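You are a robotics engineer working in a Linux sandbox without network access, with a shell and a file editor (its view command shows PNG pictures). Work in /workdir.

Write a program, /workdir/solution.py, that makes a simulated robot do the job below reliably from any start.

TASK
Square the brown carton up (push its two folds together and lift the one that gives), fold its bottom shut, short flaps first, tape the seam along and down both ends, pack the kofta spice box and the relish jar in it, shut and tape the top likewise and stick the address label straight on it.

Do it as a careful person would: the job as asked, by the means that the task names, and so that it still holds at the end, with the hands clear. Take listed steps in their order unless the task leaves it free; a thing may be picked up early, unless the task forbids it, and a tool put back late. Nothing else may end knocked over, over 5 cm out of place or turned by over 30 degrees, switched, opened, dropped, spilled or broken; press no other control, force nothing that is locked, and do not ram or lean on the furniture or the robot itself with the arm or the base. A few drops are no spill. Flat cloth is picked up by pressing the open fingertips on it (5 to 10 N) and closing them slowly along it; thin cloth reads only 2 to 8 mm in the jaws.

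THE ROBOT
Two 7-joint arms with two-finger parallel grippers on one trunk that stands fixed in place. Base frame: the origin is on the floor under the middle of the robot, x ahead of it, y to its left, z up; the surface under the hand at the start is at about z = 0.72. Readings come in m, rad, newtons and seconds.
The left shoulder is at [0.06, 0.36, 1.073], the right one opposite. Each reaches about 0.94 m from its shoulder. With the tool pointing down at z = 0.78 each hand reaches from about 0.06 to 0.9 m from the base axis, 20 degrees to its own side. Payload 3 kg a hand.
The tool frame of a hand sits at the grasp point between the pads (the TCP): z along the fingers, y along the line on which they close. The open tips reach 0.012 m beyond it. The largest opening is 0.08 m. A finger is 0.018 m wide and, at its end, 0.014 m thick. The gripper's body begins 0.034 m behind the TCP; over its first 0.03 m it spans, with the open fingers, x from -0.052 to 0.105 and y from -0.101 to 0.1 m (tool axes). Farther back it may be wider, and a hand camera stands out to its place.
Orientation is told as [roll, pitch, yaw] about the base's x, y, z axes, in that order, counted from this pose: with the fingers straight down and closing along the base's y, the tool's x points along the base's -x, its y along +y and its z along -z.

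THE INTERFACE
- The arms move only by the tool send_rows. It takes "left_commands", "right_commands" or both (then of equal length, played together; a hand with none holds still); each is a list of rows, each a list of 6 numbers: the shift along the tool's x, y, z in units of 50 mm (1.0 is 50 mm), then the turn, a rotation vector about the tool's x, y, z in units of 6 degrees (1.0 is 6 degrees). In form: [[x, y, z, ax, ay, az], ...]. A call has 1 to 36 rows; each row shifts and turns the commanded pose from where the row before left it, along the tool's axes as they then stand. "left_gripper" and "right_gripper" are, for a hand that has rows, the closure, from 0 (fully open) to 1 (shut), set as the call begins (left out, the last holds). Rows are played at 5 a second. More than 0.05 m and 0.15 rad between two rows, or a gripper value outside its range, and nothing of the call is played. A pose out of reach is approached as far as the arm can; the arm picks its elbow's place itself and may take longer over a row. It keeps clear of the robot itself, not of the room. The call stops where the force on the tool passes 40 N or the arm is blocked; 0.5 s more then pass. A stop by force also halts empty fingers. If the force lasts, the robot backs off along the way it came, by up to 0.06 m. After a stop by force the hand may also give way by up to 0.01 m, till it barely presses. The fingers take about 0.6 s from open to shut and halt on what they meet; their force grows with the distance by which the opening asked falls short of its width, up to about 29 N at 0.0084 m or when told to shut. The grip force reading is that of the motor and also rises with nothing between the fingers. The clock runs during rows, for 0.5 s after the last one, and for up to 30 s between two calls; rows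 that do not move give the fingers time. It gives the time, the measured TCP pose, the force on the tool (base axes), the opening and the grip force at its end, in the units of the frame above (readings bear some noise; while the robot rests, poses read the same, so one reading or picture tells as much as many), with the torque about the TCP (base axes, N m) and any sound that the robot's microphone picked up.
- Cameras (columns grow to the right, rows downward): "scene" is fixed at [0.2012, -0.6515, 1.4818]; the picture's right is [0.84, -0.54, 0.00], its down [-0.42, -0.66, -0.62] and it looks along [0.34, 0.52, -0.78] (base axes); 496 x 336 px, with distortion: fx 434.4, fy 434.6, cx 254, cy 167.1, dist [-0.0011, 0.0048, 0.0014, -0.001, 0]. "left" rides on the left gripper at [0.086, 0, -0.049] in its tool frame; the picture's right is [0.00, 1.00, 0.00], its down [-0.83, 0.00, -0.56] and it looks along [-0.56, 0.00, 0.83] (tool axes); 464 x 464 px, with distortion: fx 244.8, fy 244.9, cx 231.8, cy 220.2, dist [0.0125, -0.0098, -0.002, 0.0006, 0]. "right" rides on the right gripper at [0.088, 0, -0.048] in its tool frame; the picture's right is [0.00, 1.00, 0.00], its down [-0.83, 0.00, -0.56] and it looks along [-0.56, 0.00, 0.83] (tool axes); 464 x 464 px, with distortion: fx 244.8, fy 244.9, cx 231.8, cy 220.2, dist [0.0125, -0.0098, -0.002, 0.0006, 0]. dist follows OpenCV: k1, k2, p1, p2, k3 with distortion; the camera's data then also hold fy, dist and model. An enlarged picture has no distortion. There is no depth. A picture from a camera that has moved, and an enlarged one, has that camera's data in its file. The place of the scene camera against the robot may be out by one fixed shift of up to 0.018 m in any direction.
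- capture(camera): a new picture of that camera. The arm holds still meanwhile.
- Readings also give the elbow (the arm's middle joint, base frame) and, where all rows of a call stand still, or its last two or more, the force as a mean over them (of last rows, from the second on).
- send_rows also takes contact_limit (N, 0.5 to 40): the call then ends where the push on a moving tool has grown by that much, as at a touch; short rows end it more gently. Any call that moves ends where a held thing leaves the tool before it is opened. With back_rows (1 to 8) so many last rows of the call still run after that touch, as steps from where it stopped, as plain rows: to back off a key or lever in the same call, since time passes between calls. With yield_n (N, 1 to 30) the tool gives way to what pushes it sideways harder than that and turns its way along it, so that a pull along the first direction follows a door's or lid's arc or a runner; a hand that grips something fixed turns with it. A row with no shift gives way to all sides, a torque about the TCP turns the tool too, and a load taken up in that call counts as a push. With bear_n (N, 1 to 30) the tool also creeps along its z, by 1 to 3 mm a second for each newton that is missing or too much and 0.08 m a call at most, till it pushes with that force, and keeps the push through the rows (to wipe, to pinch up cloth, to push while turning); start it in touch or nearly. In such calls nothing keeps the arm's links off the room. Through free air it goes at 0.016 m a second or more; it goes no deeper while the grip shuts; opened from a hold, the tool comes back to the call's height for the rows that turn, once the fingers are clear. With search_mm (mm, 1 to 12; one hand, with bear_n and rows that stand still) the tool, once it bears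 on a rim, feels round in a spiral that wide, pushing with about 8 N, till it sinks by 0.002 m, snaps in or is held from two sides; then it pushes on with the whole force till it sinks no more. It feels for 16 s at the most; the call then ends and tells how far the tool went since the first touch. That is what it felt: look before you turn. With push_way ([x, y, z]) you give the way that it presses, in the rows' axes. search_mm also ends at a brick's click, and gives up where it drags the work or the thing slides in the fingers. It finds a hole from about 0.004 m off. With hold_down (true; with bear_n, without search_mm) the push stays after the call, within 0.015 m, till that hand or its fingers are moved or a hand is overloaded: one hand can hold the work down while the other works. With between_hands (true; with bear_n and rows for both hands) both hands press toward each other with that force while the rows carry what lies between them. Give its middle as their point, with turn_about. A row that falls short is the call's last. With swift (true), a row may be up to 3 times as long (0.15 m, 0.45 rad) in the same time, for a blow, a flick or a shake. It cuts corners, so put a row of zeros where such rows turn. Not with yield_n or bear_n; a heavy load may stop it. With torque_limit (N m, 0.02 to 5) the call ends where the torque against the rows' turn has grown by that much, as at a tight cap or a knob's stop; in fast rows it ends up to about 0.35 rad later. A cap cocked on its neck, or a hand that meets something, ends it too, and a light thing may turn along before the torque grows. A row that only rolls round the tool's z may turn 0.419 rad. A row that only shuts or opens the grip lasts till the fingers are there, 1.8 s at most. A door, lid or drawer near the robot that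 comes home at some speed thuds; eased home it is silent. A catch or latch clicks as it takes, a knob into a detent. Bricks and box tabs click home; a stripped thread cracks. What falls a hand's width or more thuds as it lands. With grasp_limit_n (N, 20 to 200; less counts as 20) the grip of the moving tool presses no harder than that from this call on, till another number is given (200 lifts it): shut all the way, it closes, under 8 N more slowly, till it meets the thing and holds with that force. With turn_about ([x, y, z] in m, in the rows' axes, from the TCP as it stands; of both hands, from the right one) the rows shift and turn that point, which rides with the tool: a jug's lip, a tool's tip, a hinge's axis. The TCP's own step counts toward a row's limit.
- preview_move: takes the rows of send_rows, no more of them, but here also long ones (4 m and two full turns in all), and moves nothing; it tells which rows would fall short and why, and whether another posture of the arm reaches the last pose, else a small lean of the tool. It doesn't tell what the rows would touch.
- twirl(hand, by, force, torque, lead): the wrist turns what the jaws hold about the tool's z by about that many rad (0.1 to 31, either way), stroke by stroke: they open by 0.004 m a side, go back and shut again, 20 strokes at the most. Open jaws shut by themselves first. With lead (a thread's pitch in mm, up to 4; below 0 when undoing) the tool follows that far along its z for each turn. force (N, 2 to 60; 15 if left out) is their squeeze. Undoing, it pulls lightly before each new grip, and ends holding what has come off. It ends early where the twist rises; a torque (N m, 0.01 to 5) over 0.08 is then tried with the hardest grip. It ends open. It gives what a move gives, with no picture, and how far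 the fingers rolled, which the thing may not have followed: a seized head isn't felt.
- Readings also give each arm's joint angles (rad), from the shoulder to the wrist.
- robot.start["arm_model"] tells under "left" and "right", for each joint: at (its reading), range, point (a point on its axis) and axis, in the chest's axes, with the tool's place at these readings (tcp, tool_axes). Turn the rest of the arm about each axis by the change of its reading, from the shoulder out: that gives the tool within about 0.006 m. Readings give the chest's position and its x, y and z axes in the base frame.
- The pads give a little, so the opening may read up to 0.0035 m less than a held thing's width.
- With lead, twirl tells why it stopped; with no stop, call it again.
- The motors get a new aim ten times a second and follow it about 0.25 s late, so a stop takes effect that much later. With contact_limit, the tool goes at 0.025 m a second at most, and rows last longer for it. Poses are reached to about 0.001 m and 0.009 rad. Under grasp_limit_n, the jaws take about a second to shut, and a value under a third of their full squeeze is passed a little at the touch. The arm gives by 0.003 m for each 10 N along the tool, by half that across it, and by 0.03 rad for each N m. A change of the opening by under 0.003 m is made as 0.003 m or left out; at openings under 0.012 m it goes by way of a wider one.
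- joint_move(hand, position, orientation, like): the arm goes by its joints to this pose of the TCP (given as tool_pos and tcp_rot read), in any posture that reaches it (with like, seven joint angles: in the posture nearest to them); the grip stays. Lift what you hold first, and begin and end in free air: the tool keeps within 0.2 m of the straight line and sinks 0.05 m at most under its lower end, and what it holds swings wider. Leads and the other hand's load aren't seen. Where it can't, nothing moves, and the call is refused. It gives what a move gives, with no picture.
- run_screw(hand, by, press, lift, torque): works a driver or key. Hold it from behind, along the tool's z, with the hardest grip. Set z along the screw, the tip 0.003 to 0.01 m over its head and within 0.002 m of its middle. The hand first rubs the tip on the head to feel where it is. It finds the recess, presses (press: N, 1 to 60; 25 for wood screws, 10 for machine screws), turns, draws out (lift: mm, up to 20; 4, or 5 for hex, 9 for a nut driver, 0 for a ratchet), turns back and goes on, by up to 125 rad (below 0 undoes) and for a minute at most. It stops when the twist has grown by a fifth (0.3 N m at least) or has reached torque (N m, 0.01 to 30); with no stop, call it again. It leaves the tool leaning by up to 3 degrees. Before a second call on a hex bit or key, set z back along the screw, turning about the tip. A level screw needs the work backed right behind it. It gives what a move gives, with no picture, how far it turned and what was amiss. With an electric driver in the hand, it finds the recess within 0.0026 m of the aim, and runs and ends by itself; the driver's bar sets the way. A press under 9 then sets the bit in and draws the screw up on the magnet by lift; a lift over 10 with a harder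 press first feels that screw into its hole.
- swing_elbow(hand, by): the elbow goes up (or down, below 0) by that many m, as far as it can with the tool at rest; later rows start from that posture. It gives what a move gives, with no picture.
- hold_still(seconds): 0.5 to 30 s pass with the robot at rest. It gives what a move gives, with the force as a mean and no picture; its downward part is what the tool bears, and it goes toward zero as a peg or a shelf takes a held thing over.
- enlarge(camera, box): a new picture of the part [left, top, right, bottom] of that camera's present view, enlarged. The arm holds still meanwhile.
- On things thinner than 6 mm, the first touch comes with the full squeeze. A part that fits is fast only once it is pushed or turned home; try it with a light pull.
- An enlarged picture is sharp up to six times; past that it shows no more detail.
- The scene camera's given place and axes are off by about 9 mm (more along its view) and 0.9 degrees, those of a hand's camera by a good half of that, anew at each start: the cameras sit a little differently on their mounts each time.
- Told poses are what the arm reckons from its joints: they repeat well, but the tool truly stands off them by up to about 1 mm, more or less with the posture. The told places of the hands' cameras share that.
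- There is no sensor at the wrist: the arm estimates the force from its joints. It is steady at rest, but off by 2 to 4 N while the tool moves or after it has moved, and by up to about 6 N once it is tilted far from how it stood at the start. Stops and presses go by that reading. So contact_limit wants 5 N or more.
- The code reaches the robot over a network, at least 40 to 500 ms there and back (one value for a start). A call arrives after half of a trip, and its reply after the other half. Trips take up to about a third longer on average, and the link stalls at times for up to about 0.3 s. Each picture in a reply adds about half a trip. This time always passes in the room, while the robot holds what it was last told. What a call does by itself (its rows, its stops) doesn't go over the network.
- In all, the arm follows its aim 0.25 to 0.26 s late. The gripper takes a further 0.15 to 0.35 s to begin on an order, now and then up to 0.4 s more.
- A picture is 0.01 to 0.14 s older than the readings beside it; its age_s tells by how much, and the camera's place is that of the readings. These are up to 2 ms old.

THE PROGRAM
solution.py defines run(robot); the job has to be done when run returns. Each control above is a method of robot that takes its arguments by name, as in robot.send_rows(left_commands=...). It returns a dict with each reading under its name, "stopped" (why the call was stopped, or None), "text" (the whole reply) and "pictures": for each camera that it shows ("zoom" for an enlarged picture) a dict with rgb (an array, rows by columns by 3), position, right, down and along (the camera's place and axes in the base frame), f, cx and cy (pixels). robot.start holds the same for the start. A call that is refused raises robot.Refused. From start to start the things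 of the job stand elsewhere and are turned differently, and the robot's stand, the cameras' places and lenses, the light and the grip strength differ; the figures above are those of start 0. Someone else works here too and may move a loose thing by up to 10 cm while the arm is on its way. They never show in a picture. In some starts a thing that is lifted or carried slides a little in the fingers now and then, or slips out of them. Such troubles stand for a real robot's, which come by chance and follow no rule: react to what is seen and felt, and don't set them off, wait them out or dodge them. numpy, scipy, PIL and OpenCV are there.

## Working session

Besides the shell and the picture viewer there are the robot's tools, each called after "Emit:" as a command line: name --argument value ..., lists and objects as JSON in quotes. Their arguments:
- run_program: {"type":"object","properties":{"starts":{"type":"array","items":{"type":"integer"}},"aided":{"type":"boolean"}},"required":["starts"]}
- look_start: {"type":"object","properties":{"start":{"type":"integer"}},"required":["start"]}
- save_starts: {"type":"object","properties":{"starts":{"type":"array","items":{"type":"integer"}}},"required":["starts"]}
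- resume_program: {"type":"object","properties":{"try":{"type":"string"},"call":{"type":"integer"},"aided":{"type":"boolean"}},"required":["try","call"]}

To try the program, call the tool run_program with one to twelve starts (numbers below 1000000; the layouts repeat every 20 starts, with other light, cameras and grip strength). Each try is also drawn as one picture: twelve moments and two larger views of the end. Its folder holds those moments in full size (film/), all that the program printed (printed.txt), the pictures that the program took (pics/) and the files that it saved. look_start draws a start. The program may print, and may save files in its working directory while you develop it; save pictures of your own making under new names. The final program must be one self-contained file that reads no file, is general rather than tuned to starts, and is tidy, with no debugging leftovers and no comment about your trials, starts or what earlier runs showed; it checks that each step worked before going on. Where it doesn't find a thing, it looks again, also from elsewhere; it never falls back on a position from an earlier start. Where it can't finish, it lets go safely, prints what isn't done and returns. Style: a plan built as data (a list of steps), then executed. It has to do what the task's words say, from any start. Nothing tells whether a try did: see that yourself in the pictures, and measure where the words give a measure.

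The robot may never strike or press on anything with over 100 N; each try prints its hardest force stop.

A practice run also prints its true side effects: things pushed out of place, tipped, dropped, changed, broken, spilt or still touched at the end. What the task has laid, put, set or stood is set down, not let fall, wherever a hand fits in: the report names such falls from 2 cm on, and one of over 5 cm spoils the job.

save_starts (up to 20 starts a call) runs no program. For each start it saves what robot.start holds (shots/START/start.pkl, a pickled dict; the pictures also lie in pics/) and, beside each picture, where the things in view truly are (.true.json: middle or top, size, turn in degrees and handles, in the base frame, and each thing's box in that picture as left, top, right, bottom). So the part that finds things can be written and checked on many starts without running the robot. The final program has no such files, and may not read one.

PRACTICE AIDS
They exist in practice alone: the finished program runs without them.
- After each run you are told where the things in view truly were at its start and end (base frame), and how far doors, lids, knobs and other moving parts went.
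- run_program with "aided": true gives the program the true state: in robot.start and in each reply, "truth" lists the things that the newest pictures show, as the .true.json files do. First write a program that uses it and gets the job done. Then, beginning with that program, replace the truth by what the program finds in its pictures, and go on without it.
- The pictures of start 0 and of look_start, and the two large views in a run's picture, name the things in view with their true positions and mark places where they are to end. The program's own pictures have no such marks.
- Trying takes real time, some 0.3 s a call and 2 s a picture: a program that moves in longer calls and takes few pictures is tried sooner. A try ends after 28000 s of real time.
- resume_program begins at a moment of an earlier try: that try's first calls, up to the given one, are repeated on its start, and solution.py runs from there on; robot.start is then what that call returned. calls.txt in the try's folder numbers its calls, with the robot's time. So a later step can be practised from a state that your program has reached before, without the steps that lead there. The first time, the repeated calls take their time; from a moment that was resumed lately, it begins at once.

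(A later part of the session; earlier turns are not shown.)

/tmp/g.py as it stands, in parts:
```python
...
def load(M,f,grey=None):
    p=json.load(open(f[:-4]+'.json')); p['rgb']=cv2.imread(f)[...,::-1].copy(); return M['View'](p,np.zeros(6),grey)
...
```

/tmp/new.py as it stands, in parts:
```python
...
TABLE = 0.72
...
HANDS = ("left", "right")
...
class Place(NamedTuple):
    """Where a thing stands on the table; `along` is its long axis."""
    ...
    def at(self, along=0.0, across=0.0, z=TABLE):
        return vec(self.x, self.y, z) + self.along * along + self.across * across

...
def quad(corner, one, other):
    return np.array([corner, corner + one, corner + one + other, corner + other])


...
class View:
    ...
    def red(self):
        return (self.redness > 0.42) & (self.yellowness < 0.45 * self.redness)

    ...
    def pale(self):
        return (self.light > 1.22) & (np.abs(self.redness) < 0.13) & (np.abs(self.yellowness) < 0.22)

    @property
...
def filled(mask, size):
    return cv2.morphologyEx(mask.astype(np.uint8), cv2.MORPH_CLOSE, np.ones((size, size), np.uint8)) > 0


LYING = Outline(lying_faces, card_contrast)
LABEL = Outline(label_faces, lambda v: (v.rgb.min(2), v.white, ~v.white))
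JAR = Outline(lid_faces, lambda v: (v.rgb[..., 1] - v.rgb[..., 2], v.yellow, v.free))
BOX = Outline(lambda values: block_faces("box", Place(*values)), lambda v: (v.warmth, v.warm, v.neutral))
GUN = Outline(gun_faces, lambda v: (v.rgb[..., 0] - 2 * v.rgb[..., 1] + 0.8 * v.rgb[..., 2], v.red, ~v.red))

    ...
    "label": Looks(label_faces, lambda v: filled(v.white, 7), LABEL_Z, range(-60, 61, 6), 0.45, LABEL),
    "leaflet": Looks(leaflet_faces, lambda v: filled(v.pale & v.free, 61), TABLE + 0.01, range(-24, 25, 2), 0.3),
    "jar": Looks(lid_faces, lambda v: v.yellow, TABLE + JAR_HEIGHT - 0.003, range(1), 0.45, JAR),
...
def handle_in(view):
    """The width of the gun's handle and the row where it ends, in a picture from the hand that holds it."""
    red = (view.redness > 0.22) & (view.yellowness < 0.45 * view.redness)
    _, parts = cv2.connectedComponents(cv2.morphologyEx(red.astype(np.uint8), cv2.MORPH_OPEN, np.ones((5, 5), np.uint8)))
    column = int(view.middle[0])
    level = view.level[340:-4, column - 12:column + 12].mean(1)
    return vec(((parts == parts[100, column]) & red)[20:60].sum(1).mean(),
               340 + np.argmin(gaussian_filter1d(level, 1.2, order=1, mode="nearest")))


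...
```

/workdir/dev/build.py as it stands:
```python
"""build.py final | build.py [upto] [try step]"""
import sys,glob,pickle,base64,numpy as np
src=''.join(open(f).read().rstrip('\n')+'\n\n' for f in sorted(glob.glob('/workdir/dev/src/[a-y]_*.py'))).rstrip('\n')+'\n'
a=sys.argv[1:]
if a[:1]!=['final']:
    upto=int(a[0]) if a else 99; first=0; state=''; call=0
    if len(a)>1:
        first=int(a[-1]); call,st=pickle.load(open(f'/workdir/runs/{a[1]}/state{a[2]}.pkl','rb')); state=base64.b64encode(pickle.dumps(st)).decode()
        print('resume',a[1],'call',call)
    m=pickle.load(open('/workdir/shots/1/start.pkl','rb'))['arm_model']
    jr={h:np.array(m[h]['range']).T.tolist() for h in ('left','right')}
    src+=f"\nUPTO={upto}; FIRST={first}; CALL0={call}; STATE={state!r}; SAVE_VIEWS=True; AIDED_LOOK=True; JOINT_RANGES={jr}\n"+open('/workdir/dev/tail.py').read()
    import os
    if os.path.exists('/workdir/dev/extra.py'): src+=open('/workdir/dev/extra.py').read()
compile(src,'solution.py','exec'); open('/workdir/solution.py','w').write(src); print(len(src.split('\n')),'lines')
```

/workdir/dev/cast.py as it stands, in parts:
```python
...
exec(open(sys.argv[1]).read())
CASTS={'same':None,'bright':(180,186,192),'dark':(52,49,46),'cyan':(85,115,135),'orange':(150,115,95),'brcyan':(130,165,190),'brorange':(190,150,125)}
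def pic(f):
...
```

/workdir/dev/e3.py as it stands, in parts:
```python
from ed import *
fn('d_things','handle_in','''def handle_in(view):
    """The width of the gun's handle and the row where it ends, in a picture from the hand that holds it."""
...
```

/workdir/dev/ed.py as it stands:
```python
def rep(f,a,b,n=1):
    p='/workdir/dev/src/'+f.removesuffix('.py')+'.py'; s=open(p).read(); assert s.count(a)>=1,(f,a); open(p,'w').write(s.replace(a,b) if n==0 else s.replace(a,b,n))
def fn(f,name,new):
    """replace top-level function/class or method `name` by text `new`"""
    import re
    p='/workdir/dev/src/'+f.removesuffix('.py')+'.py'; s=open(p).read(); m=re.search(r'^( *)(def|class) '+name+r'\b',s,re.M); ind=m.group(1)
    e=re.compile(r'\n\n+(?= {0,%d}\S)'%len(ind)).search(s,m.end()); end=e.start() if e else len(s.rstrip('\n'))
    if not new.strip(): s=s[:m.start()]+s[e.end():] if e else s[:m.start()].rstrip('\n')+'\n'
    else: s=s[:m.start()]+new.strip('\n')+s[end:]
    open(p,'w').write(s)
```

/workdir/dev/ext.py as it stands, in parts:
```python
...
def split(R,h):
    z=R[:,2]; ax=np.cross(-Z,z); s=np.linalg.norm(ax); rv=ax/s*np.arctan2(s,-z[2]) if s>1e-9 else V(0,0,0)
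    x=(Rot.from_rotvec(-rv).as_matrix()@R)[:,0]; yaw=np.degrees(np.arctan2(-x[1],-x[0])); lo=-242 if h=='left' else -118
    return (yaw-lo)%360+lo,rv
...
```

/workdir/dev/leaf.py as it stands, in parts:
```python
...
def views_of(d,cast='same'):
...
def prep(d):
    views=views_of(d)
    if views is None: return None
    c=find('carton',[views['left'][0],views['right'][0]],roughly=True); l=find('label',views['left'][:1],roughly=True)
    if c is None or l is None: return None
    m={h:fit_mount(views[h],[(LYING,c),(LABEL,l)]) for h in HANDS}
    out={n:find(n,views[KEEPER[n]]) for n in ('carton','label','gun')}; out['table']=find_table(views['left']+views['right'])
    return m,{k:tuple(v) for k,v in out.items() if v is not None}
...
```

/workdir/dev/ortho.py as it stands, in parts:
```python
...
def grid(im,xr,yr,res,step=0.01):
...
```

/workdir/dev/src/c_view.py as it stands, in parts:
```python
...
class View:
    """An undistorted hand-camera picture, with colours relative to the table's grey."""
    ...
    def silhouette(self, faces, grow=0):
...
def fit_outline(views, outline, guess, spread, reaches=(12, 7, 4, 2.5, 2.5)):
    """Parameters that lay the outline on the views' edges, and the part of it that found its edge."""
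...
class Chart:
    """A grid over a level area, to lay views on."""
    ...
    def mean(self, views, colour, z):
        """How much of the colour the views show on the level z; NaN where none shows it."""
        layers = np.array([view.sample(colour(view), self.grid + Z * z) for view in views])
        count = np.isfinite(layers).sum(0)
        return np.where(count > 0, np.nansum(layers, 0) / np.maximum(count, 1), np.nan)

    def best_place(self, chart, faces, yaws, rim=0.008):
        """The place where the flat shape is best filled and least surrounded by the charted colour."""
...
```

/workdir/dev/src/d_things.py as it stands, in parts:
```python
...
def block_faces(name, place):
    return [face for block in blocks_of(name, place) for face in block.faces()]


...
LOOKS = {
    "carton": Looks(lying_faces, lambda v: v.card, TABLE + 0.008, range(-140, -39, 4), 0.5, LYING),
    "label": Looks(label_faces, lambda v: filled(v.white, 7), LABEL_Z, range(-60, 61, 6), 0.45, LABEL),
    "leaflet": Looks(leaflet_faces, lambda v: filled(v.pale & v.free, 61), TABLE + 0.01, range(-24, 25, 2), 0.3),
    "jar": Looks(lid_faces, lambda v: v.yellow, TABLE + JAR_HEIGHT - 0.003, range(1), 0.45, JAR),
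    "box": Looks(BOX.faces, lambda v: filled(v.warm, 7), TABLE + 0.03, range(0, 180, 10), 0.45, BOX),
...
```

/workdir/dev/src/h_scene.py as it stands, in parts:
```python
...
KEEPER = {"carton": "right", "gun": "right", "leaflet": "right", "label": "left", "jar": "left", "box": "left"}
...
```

```bash
cd /workdir/dev; cat src/p_pack.py; cat src/y_plan.py
```

```text
# ---------------------------------------------------------------- steps: packing and labelling

def now_inside(job, name):
    """Whether something new shows in the carton; it then counts as packed."""
    inside = interior(job.measure_standing(), job.carton)
    if changed_area(job.inside, inside) > 0.0005:
        job.inside = inside
        job.seen_done.add(name)
    return name in job.seen_done


def pack(job, name, side):
    """The right hand stands the thing on the carton's floor, against the long wall on that side."""
    arms = job.arms
    arrange(job, name)
    arms.fly("left", ASIDE["left"])
    grasp = take(job, name, "right", packing_grasps)
    out = job.carton.across * side
    half = JAR_RADIUS if name == "jar" else BOX_SIZE[0] / 2
    pose = packing_grasp(name, job.carton.shifted(0, side * (WIDTH / 2 - half - 0.002)), out, FLOOR)
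    inward = pose.moved(-out * 0.009)
    arms.go("right", grasp.raised(0.008), grasp.raised(0.024), grasp.raised(0.2), step=0.035)
    arms.fly("right", inward.raised(0.195), step=0.035, rest=1)
    arms.go("right", inward.raised(0.075), pose.raised(0.05), step=0.02)
    set_down(job, pose)
    arms.go("right", pose.raised(0.05), inward.raised(0.1), step=0.02)
    require(now_inside(job, name), f"the {name} is not in the carton")


def labelling_shift(job):
    """How far the shut carton is to go right and ahead, so that the left arm has room to peel and lay the label."""
    peeling = hand_points([label_pinch(job.places["label"], back) for back in (0, 0.04)], 0.036)

    def worth(shift):
        place = job.carton.shifted(shift[1], -shift[0])
        shut = Block.standing(place, (-END, END), (-SIDE, SIDE), (0, LID - TABLE))
        wrist_room = np.linalg.norm(label_held(place, -0.085, 0.034, 39).wrist - SHOULDER["right"]) - 0.225
        room = min(wrist_room, clearance(peeling, [shut]), clearance(shut.points(), job.blocks_besides("carton")))
        return min(room, 0.02) - 0.05 * sum(shift)

    return max(product(np.arange(0, 0.09, 0.01), repeat=2), key=worth)


def push_aside(job):
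    """The open left fingers push the shut carton by its left wall, then by its near end."""
    arms, carton = job.arms, job.carton
    for way, out, wall in zip(labelling_shift(job), (carton.across, -carton.along), (SIDE, END)):
        if way > 0:
            touch = Pose(carton.at(z=job.rim - 0.018) + out * (wall + 0.011), hand_axes(out, lean=8))
            ready = touch.moved(out * 0.012)
            arms.rise()
            arms.fly_both([ready.raised(0.12), PARK["right"]], (ready, None), grips=(0.15, None))
            arms.go("left", touch.moved(-out * way), step=0.005, rest=1)
            arms.go("left", ready.moved(-out * way))
            carton = Place(*(carton.at() - out * way)[:2], carton.yaw)
    job.measure_standing(SHUT, carton)


def peel_label(job):
    """The left fingers take the label by its overhanging end and peel it off the feeder."""
    arms, label = job.arms, job.places["label"]
    arms.fly_both([tip_at(label.at(-0.1, 0, 0.98), pitched(label.along, 55)), PARK["right"]], grips=(0.55, 1), rest=1)
    label = job.seek("label", [job.look("left")], near=label)
    ready, pinch = label_pinch(label, 0.04), label_pinch(label)
    arms.fly("left", ready.raised(0.1), ready, rest=1)
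    job.confirm("label", "left")
    arms.go("left", pinch, step=0.015, rest=1)
    arms.go("left", grip=1, rest=4)
    job.label_in_hand = True
    peeling = ((0.005, 0.01), (0.015, 0.03), (0.03, 0.06), (0.05, 0.12))
    arms.go("left", *[pinch.moved(Z * up - label.along * back) for back, up in peeling], step=0.008, rest=1)
    view = job.look("left")
    job.label_in_hand = not view.share(view.white, label_faces(label)) > 0.5
    require(job.label_in_hand, "the label is still on the feeder")


def lay_label(job):
    """The left hand lays the label's free end on the lid, and lets go once the right pins it down."""
    arms, carton = job.arms, job.carton
    holding = partial(label_held, carton)

    def pinning(up):
        return touching(carton.at(0.022, LABEL_ACROSS - 0.004, LID + up), Z, hand_axes(heading(carton.yaw + 112), lean=-38))

    arms.rise("left", height=1.0)
    arms.fly("left", holding(-0.035, 0.17, 30), holding(-0.035, 0.1, 30), step=0.03, rest=2)
    lowering = ((-0.035, 0.06, 30), (-0.045, 0.045, 33), (-0.051, 0.03, 36), (-0.053, 0.0235, 38))
    arms.go("left", *[holding(*way) for way in lowering], step=0.006, spin=3, rest=1)
    with suppress(Trouble):
        arms.fly("right", *[pinning(up).moved(-carton.across * aside) for up, aside in ((0.13, 0.12), (0.05, 0.045), (0.014, 0))])
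        arms.go("right", pinning(-0.002), step=0.0015, contact_limit=8)
    arms.go("left", grip=0.9, rest=3)
    job.label_in_hand = False
    arms.go("left", holding(-0.07, 0.029, 39), holding(-0.085, 0.034, 39), step=0.006)
    arms.go("left", holding(-0.085, 0.1, 45).moved(carton.across * 0.1))
    arms.fly("left", PARK["left"])
    arms.go("right", arms.aim["right"].raised(0.06))


def press_label(job):
    """The right fingertips dab the label on: shut along its middle, then open along its sides."""
    arms, carton = job.arms, job.carton

    def dabbing(along, up):
        return tip_at(carton.at(along, LABEL_ACROSS, LID + up), hand_axes(-carton.along))

    for grip in (1, 0.52):
        arms.fly("right", dabbing(0.037, 0.06), dabbing(0.037, 0.015), grip=grip, rest=2)
        for along in np.arange(0.037, -0.06, -0.016):
            arms.go("right", dabbing(along, 0.008))
            with suppress(Trouble):
                arms.go("right", dabbing(along, -0.002), step=0.0013, rest=1, contact_limit=8)
            arms.go("right", dabbing(along, 0.008))
        arms.go("right", dabbing(-0.059, 0.06))
    views = job.measure_standing(SHUT)
    on_lid = LABEL._replace(faces=partial(label_faces, z=LID))
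    values, found = fit_outline(views, on_lid, job.carton.shifted(-0.014, LABEL_ACROSS), (0.02, 0.02, 10))
    require(found > 0.4 and abs(values[2] - job.carton.yaw) < 6, "the label doesn't lie straight on the lid")
    job.seen_done.add("label")

# ---------------------------------------------------------------- the plan

class Step(NamedTuple):
    name: str
    action: Callable
    done: Callable          # tells from the latest pictures whether the step has worked
    back: int = 0           # how many earlier steps are checked again before another try
    tries: int = 3


def seen(what):
    return lambda job: what in job.seen_done


def at_spot(job, spot, shift, twist):
    return job.carton.distance(job.spots[spot]) < shift and abs(job.carton.yaw - job.spots[spot].yaw) < twist


def folded(flaps, least=-90, most=135):
    return lambda job: all(least < job.flaps[which] < most for which in flaps)


def ready_to_shut(job):
    return folded(LONG, -25)(job) and (folded(SHORT, 45)(job) or job.flaps[list(LONG)].max() > 25)


PLAN = [
    Step("look over the table", survey, seen("survey")),
    Step("make room", clear_room, room_is_clear, tries=6),
    Step("lay the flat carton clear", slide_flat, lambda job: job.shear > 6 or at_spot(job, "square", 0.008, 4), 1, 5),
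    Step("square the carton up", square_up, lambda job: job.shear > 60, 2, 4),
    Step("stand it bottom up", stand_up, lambda job: job.rim, 1),
    Step("true its corners", true_up, lambda job: job.shear > 88.5, tries=6),
    Step("fold the bottom's short flaps", fold_short_flaps_together, folded(SHORT, 50), 1, 4),
    Step("turn it for taping", turn_to_work, lambda job: at_spot(job, "work", 0.015, 6) or folded(LONG, 20)(job)),
    Step("fold the bottom's long flaps", fold_long_flaps, folded(LONG, 25), 1),
    Step("tape the bottom", tape_seam, seen(RIM_INVERTED), tries=7),
    Step("turn it upright", turn_over, lambda job: job.rim == RIM_UPRIGHT),
    Step("spread the top open", splay_long_flaps, folded(LONG, most=-42)),
    Step("pack the spice box", partial(pack, name="box", side=1), seen("box"), tries=5),
    Step("pack the relish jar", partial(pack, name="jar", side=-1), seen("jar"), tries=5),
    Step("fold the top's far short flap", partial(fold_short_flap, hand="right", which=FAR_END), folded([FAR_END], 50)),
    Step("fold the top's near short flap", partial(fold_short_flap, hand="left", which=NEAR_END), folded([NEAR_END], 50)),
    Step("raise the top's long flaps", raise_long_flaps, ready_to_shut, 5),
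    Step("fold the top's long flaps", fold_long_flaps, folded(LONG, 25), 1),
    Step("tape the top", tape_seam, seen(RIM_UPRIGHT), tries=7),
    Step("make room for labelling", push_aside, lambda job: max(labelling_shift(job)) < 0.015),
    Step("peel the label off", peel_label, lambda job: job.label_in_hand, tries=4),
    Step("lay the label on the lid", lay_label, lambda job: not job.label_in_hand, tries=2),
    Step("press the label on", press_label, seen("label"), tries=2),
]


def put_back(job):
    """Sets down what is still held, where it was to go."""
    arms, (name, hand, rest) = job.arms, job.held
    if not still_held(job):
        release(job)
    elif name == "gun" and np.linalg.norm(arms.aim[hand].p - rest.p) > 0.02:
        lay_gun_back(job, spare=0.09)
    else:
        if arms.aim[hand].p[2] > rest.p[2] + 0.05:
            arms.rise(hand, height=0.98)
            arms.fly(hand, rest.at_height(0.98), step=0.035, spin=6)
        set_down(job, rest)


def let_go(job):
    """Empties the hands, at worst right where they are, and takes them up."""
    arms = job.arms
    for _ in range(3):
        with suppress(Trouble):
            if job.held:
                put_back(job)
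    if job.held:
        _, hand, rest = job.held
        with suppress(Trouble):
            arms.go(hand, arms.aim[hand].at_height(rest.p[2]), contact_limit=8)
        release(job)
    for hand in HANDS:
        with suppress(Trouble):
            arms.rise(hand)
    for hand in HANDS:
        with suppress(Trouble):
            if arms.aim[hand].p[2] < 1.0:                 # it couldn't go straight up
                arms.go(hand, arms.aim[hand].moved(heading(yaw_of(PARK[hand].p - arms.aim[hand].p)) * 0.05))
                arms.rise(hand)


def take_stock(job):
    """Lets go, and looks where the carton is now, and whatever else has been in the hands."""
    let_go(job)
    if "survey" in job.seen_done:
        job.park()
        job.find_carton()
        for name in set(job.places) - set(job.shapes) - job.seen_done:
            if job.inside is None or name == "gun" or not now_inside(job, name):
                job.seek(name)


def perform(job, step):
    try:
        if max(map(job.arms.twist, HANDS)) > 25:
            job.park()
        step.action(job)
    except TROUBLES as trouble:
        print(f"Trouble on trying to {step.name}: {trouble}")
        try:
            take_stock(job)
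        except TROUBLES:
            take_stock(job)


def run(robot):
    job, number, tried = Job(robot), 0, Counter()
    try:
        while number < len(PLAN):
            step = PLAN[number]
            if step.done(job):
                number += 1
                continue
            tried[number] += 1
            require(tried[number] <= step.tries, "it doesn't work")
            perform(job, step)
            if not step.done(job):
                number -= step.back
        print("The carton is packed, taped and labelled.")
    except TROUBLES as trouble:
        let_go(job)
        print(f"Stopped, as {trouble}. Not done:", "; ".join(step.name for step in PLAN[number:]))
```

```bash
cd /workdir/dev; cat > /tmp/j.py <<'E'
exec(open('leaf.py').read())
P=pickle.load(open('/tmp/prep.pkl','rb'))
rows=[]
for d,cast,name in (('110_start223','orange','box'),('110_start228','cyan','jar'),('111_start238','dark','leaflet')):
    d='/workdir/runs/'+d; m,pl=P[d]; views=views_of(d,cast)
    for h in HANDS:
        for v in views[h]: v.mount=m[h]
    others=[f for n in pl if n!='table' for f in block_faces(n,Place(*pl[n]))]
    L=LOOKS[name]; vs=views[KEEPER[name]]
    chart=Chart((0.15,1.05),(-.95,.65),.003); col=chart.mean(vs,lambda v:L.colour(v)&~v.silhouette(others,1),L.z)
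    for _ in range(3 if name!='leaflet' else 0):
        p,s=chart.best_place(col,L.faces,L.yaws); print(name,np.round(p,3),s,fit_outline(vs,L.outline,p,(.02,.02,10),(7,4,2.5,2.5)))
        col[np.hypot(chart.grid[...,0]-p.x,chart.grid[...,1]-p.y)<.035]=0
    row=[]
    for v in vs:
        mk=L.colour(v); im=np.clip(v.rgb*130,0,255).astype(np.uint8); e=mk&~(cv2.erode(mk.astype(np.uint8),np.ones((3,3)))>0); im[e]=(0,0,255); row.append(im)
    rows.append(np.hstack(row))
cv2.imwrite('/tmp/m.png',cv2.resize(np.vstack(rows)[...,::-1],None,fx=.7,fy=.7,interpolation=cv2.INTER_AREA))
E
python /tmp/j.py
```

```text
box [ 0.324  0.097 90.   ] 0.70495677 (array([ 0.33054104,  0.09678243, 93.11639247]), np.float64(0.3682008368200837))
box [  0.792  -0.365 170.   ] 0.6406548 (array([  0.77887181,  -0.34726059, 176.02058435]), np.float64(0.2689075630252101))
box [  0.786  -0.206 110.   ] 0.6346969 (array([  0.77793156,  -0.19106325, 107.49739372]), np.float64(0.2753623188405797))
jar [0.396 0.181 0.   ] 0.40896028 (array([0.39470325, 0.18063866, 0.        ]), np.float64(0.19718309859154928))
jar [0.531 0.295 0.   ] 0.25584048 (array([0.5306354 , 0.29430357, 0.        ]), np.float64(0.2))
jar [0.414 0.136 0.   ] 0.21330936 (array([0.41213967, 0.13975532, 0.        ]), np.float64(0.2))
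```

View /tmp/m.png

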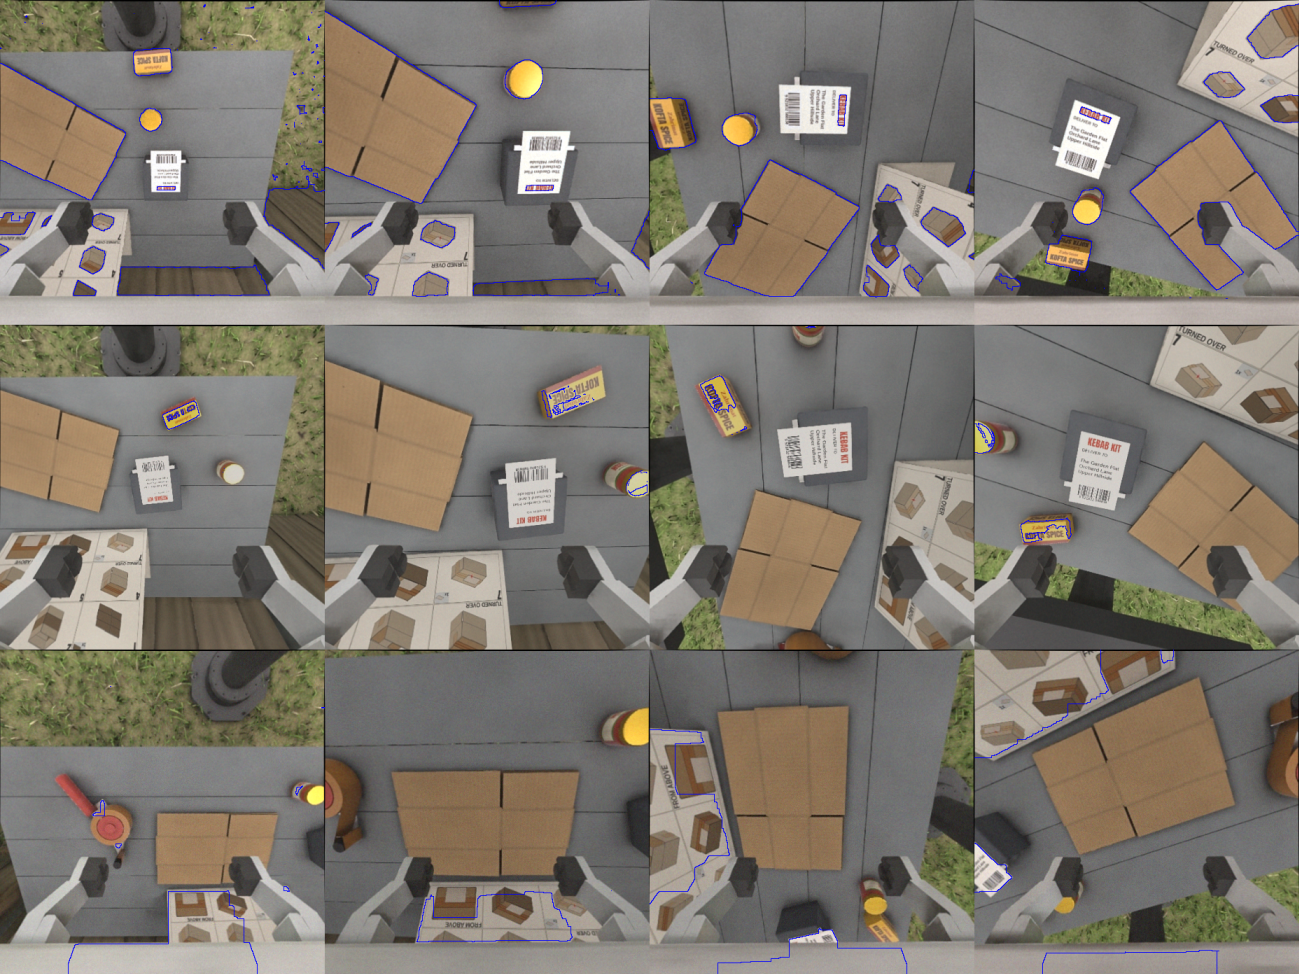

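```bash
cd /workdir/dev; cat > /tmp/p3.py <<'E'
exec(open('leaf.py').read())
P=pickle.load(open('/tmp/prep.pkl','rb')); LF=pickle.load(open('/tmp/leaf.pkl','rb'))
rows=[]
for d,(m,pl) in P.items():
    views=views_of(d); T=Place(*pl['table']); x,y,yaw,_=LF[d]['k61']; L=Place(*T.at(x/1000,y/1000)[:2],T.yaw+yaw)
    others=[f for n in pl if n!='table' for f in block_faces(n,Place(*pl[n]))]
    for h in HANDS:
        for v in views[h]:
            v.mount=m[h]; ok=v.free&~v.silhouette(others,4)&(v.light<3)
            a=v.silhouette([quad(L.at(.012,-.19),L.across*.38,L.along*.06)])&ok&~v.brown&(v.light>.8)
            b=v.silhouette([quad(L.at(-.12,-.25),L.across*.5,L.along*.1)])&ok&~v.brown
            if a.sum()>500 and b.sum()>500:
                t=v.redness+v.yellowness
                rows.append((np.median(v.light[a]),np.median(t[a]),np.percentile(v.light[b],90),np.percentile(t[b],90),np.median(v.light[a]+2*t[a]),np.percentile(v.light[b]+2*t[b],90)))
A=np.array(rows); print(len(A))
for k,n in enumerate(('leaf light','leaf tint','table light90','table tint90','leaf mix','table mix90')): print(n,np.round(np.percentile(A[:,k],[0,2,10,50,90,98,100]),2))
E
python /tmp/p3.py
```

```text
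750
leaf light [1.13 1.19 1.26 1.37 1.5  1.59 1.68]
leaf tint [0.09 0.1  0.11 0.12 0.13 0.14 0.15]
table light90 [0.82 0.88 0.94 1.03 1.11 1.2  1.57]
table tint90 [-0.01 -0.    0.    0.01  0.02  0.03  0.07]
leaf mix [1.38 1.42 1.5  1.61 1.73 1.83 1.91]
table mix90 [0.82 0.88 0.94 1.02 1.11 1.19 1.61]
```

```bash
cd /workdir/dev; cat > /tmp/e.py <<'E'
from ed import *
rep('c_view','''        return (self.light > 1.22) & (np.abs(self.redness) < 0.13) & (np.abs(self.yellowness) < 0.22)
''','''        creamy = self.light + 2 * (self.redness + self.yellowness) > 1.3
        return creamy & (self.light > 1) & (np.abs(self.redness) < 0.13) & (np.abs(self.yellowness) < 0.2)
''')
rep('d_things','''np.ones((size, size), np.uint8)) > 0

''','''np.ones((size, size), np.uint8)) > 0


def solid(mask):
    """The mask without its specks and thin lines."""
    return cv2.morphologyEx(mask.astype(np.uint8), cv2.MORPH_OPEN, np.ones((5, 5), np.uint8))

''')
rep('d_things','filled(v.pale & v.free, 61)','filled(solid(v.pale & v.free), 61)')
rep('d_things','cv2.connectedComponents(cv2.morphologyEx(red.astype(np.uint8), cv2.MORPH_OPEN, np.ones((5, 5), np.uint8)))','cv2.connectedComponents(solid(red))')
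E
export PYTHONPATH=.:$PYTHONPATH; python /tmp/e.py; python build.py final; cp /workdir/solution.py /tmp/new.py; cp final_110.txt /workdir/solution.py
cat > /tmp/p2.py <<'E'
exec(open('leaf.py').read())
import multiprocessing as mp
P=pickle.load(open('/tmp/prep.pkl','rb')); LF=pickle.load(open('/tmp/leaf.pkl','rb'))
C=('same','bright','dark','brorange')
def t(d):
    m,pl=P[d]; out={}
    for k in C:
        views=views_of(d,k)
        for h in HANDS:
            for v in views[h]: v.mount=m[h]
        others=[f for n in pl if n!='table' for f in block_faces(n,Place(*pl[n]))]; L=LOOKS['leaflet']
        chart=Chart((0.15,1.05),(-.95,.65),.006); col=chart.mean(views['left']+views['right'],lambda v:L.colour(v)&~v.silhouette(others,1),TABLE+.01)
        p,s=chart.best_place(col,L.faces,L.yaws); T=Place(*pl['table']); q=(p.at()-T.at())@T.axes
        out[k]=(round(q[0]*1000),round(q[1]*1000),round(p.yaw-T.yaw),round(float(s),2))
    return out
def w(k,q): q.put({d:t(d) for d in list(P)[k::2]})
q=mp.Queue(); ps=[mp.Process(target=w,args=(k,q)) for k in (0,1)]; [p.start() for p in ps]
res={**q.get(),**q.get()}
for k in C:
    A=np.array([r[k] for r in res.values()]); D=A-np.array([LF[d]['k61'] for d in res]); print(k,'dx',np.percentile(D[:,0],[0,5,50,95,100]),'dy',np.percentile(D[:,1],[0,5,50,95,100]),'yaw',np.percentile(D[:,2],[0,5,50,95,100]),'score',np.percentile(A[:,3],[0,5,50]))
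    bad=[]
    for lay in range(20):
        ds=[d for d in res if int(d.split('start')[1])%20==lay]; med=np.median([res[d]['same'][:3] for d in ds],0)
        bad+=[(d.split('start')[1],tuple(int(x) for x in res[d][k][:3]-med)) for d in ds if (np.abs(res[d][k][:3]-med)>(14,22,3)).any()]
    print('  ',bad)
E
time python /tmp/p2.py
```

```text
2026 lines
same dx [-12.  -6.   0.   0.   0.] dy [-24.   -6.    0.   13.2  42. ] yaw [-2. -2.  0.  2.  2.] score [0.54 0.56 0.6 ]
   []
bright dx [-12.  -6.   0.   0.   0.] dy [-18.  -6.   0.  12.  42.] yaw [-4. -2.  0.  2.  2.] score [0.55  0.568 0.6  ]
   []
dark dx [-12.  -6.   0.   0.   0.] dy [-12.  -6.   0.  12.  42.] yaw [-2. -2.  0.  2.  2.] score [0.54 0.56 0.59]
   []
brorange dx [-12.  -6.   0.   0.   0.] dy [-18.  -6.   0.  12.  42.] yaw [-4. -2.  0.  2.  2.] score [0.54 0.56 0.6 ]
   []
real	2m15.174s
user	4m12.475s
sys	0m4.248s
```

```bash
cd /workdir/dev
python build.py; ls extra.py 2>/dev/null
```

```text
2171 lines
```

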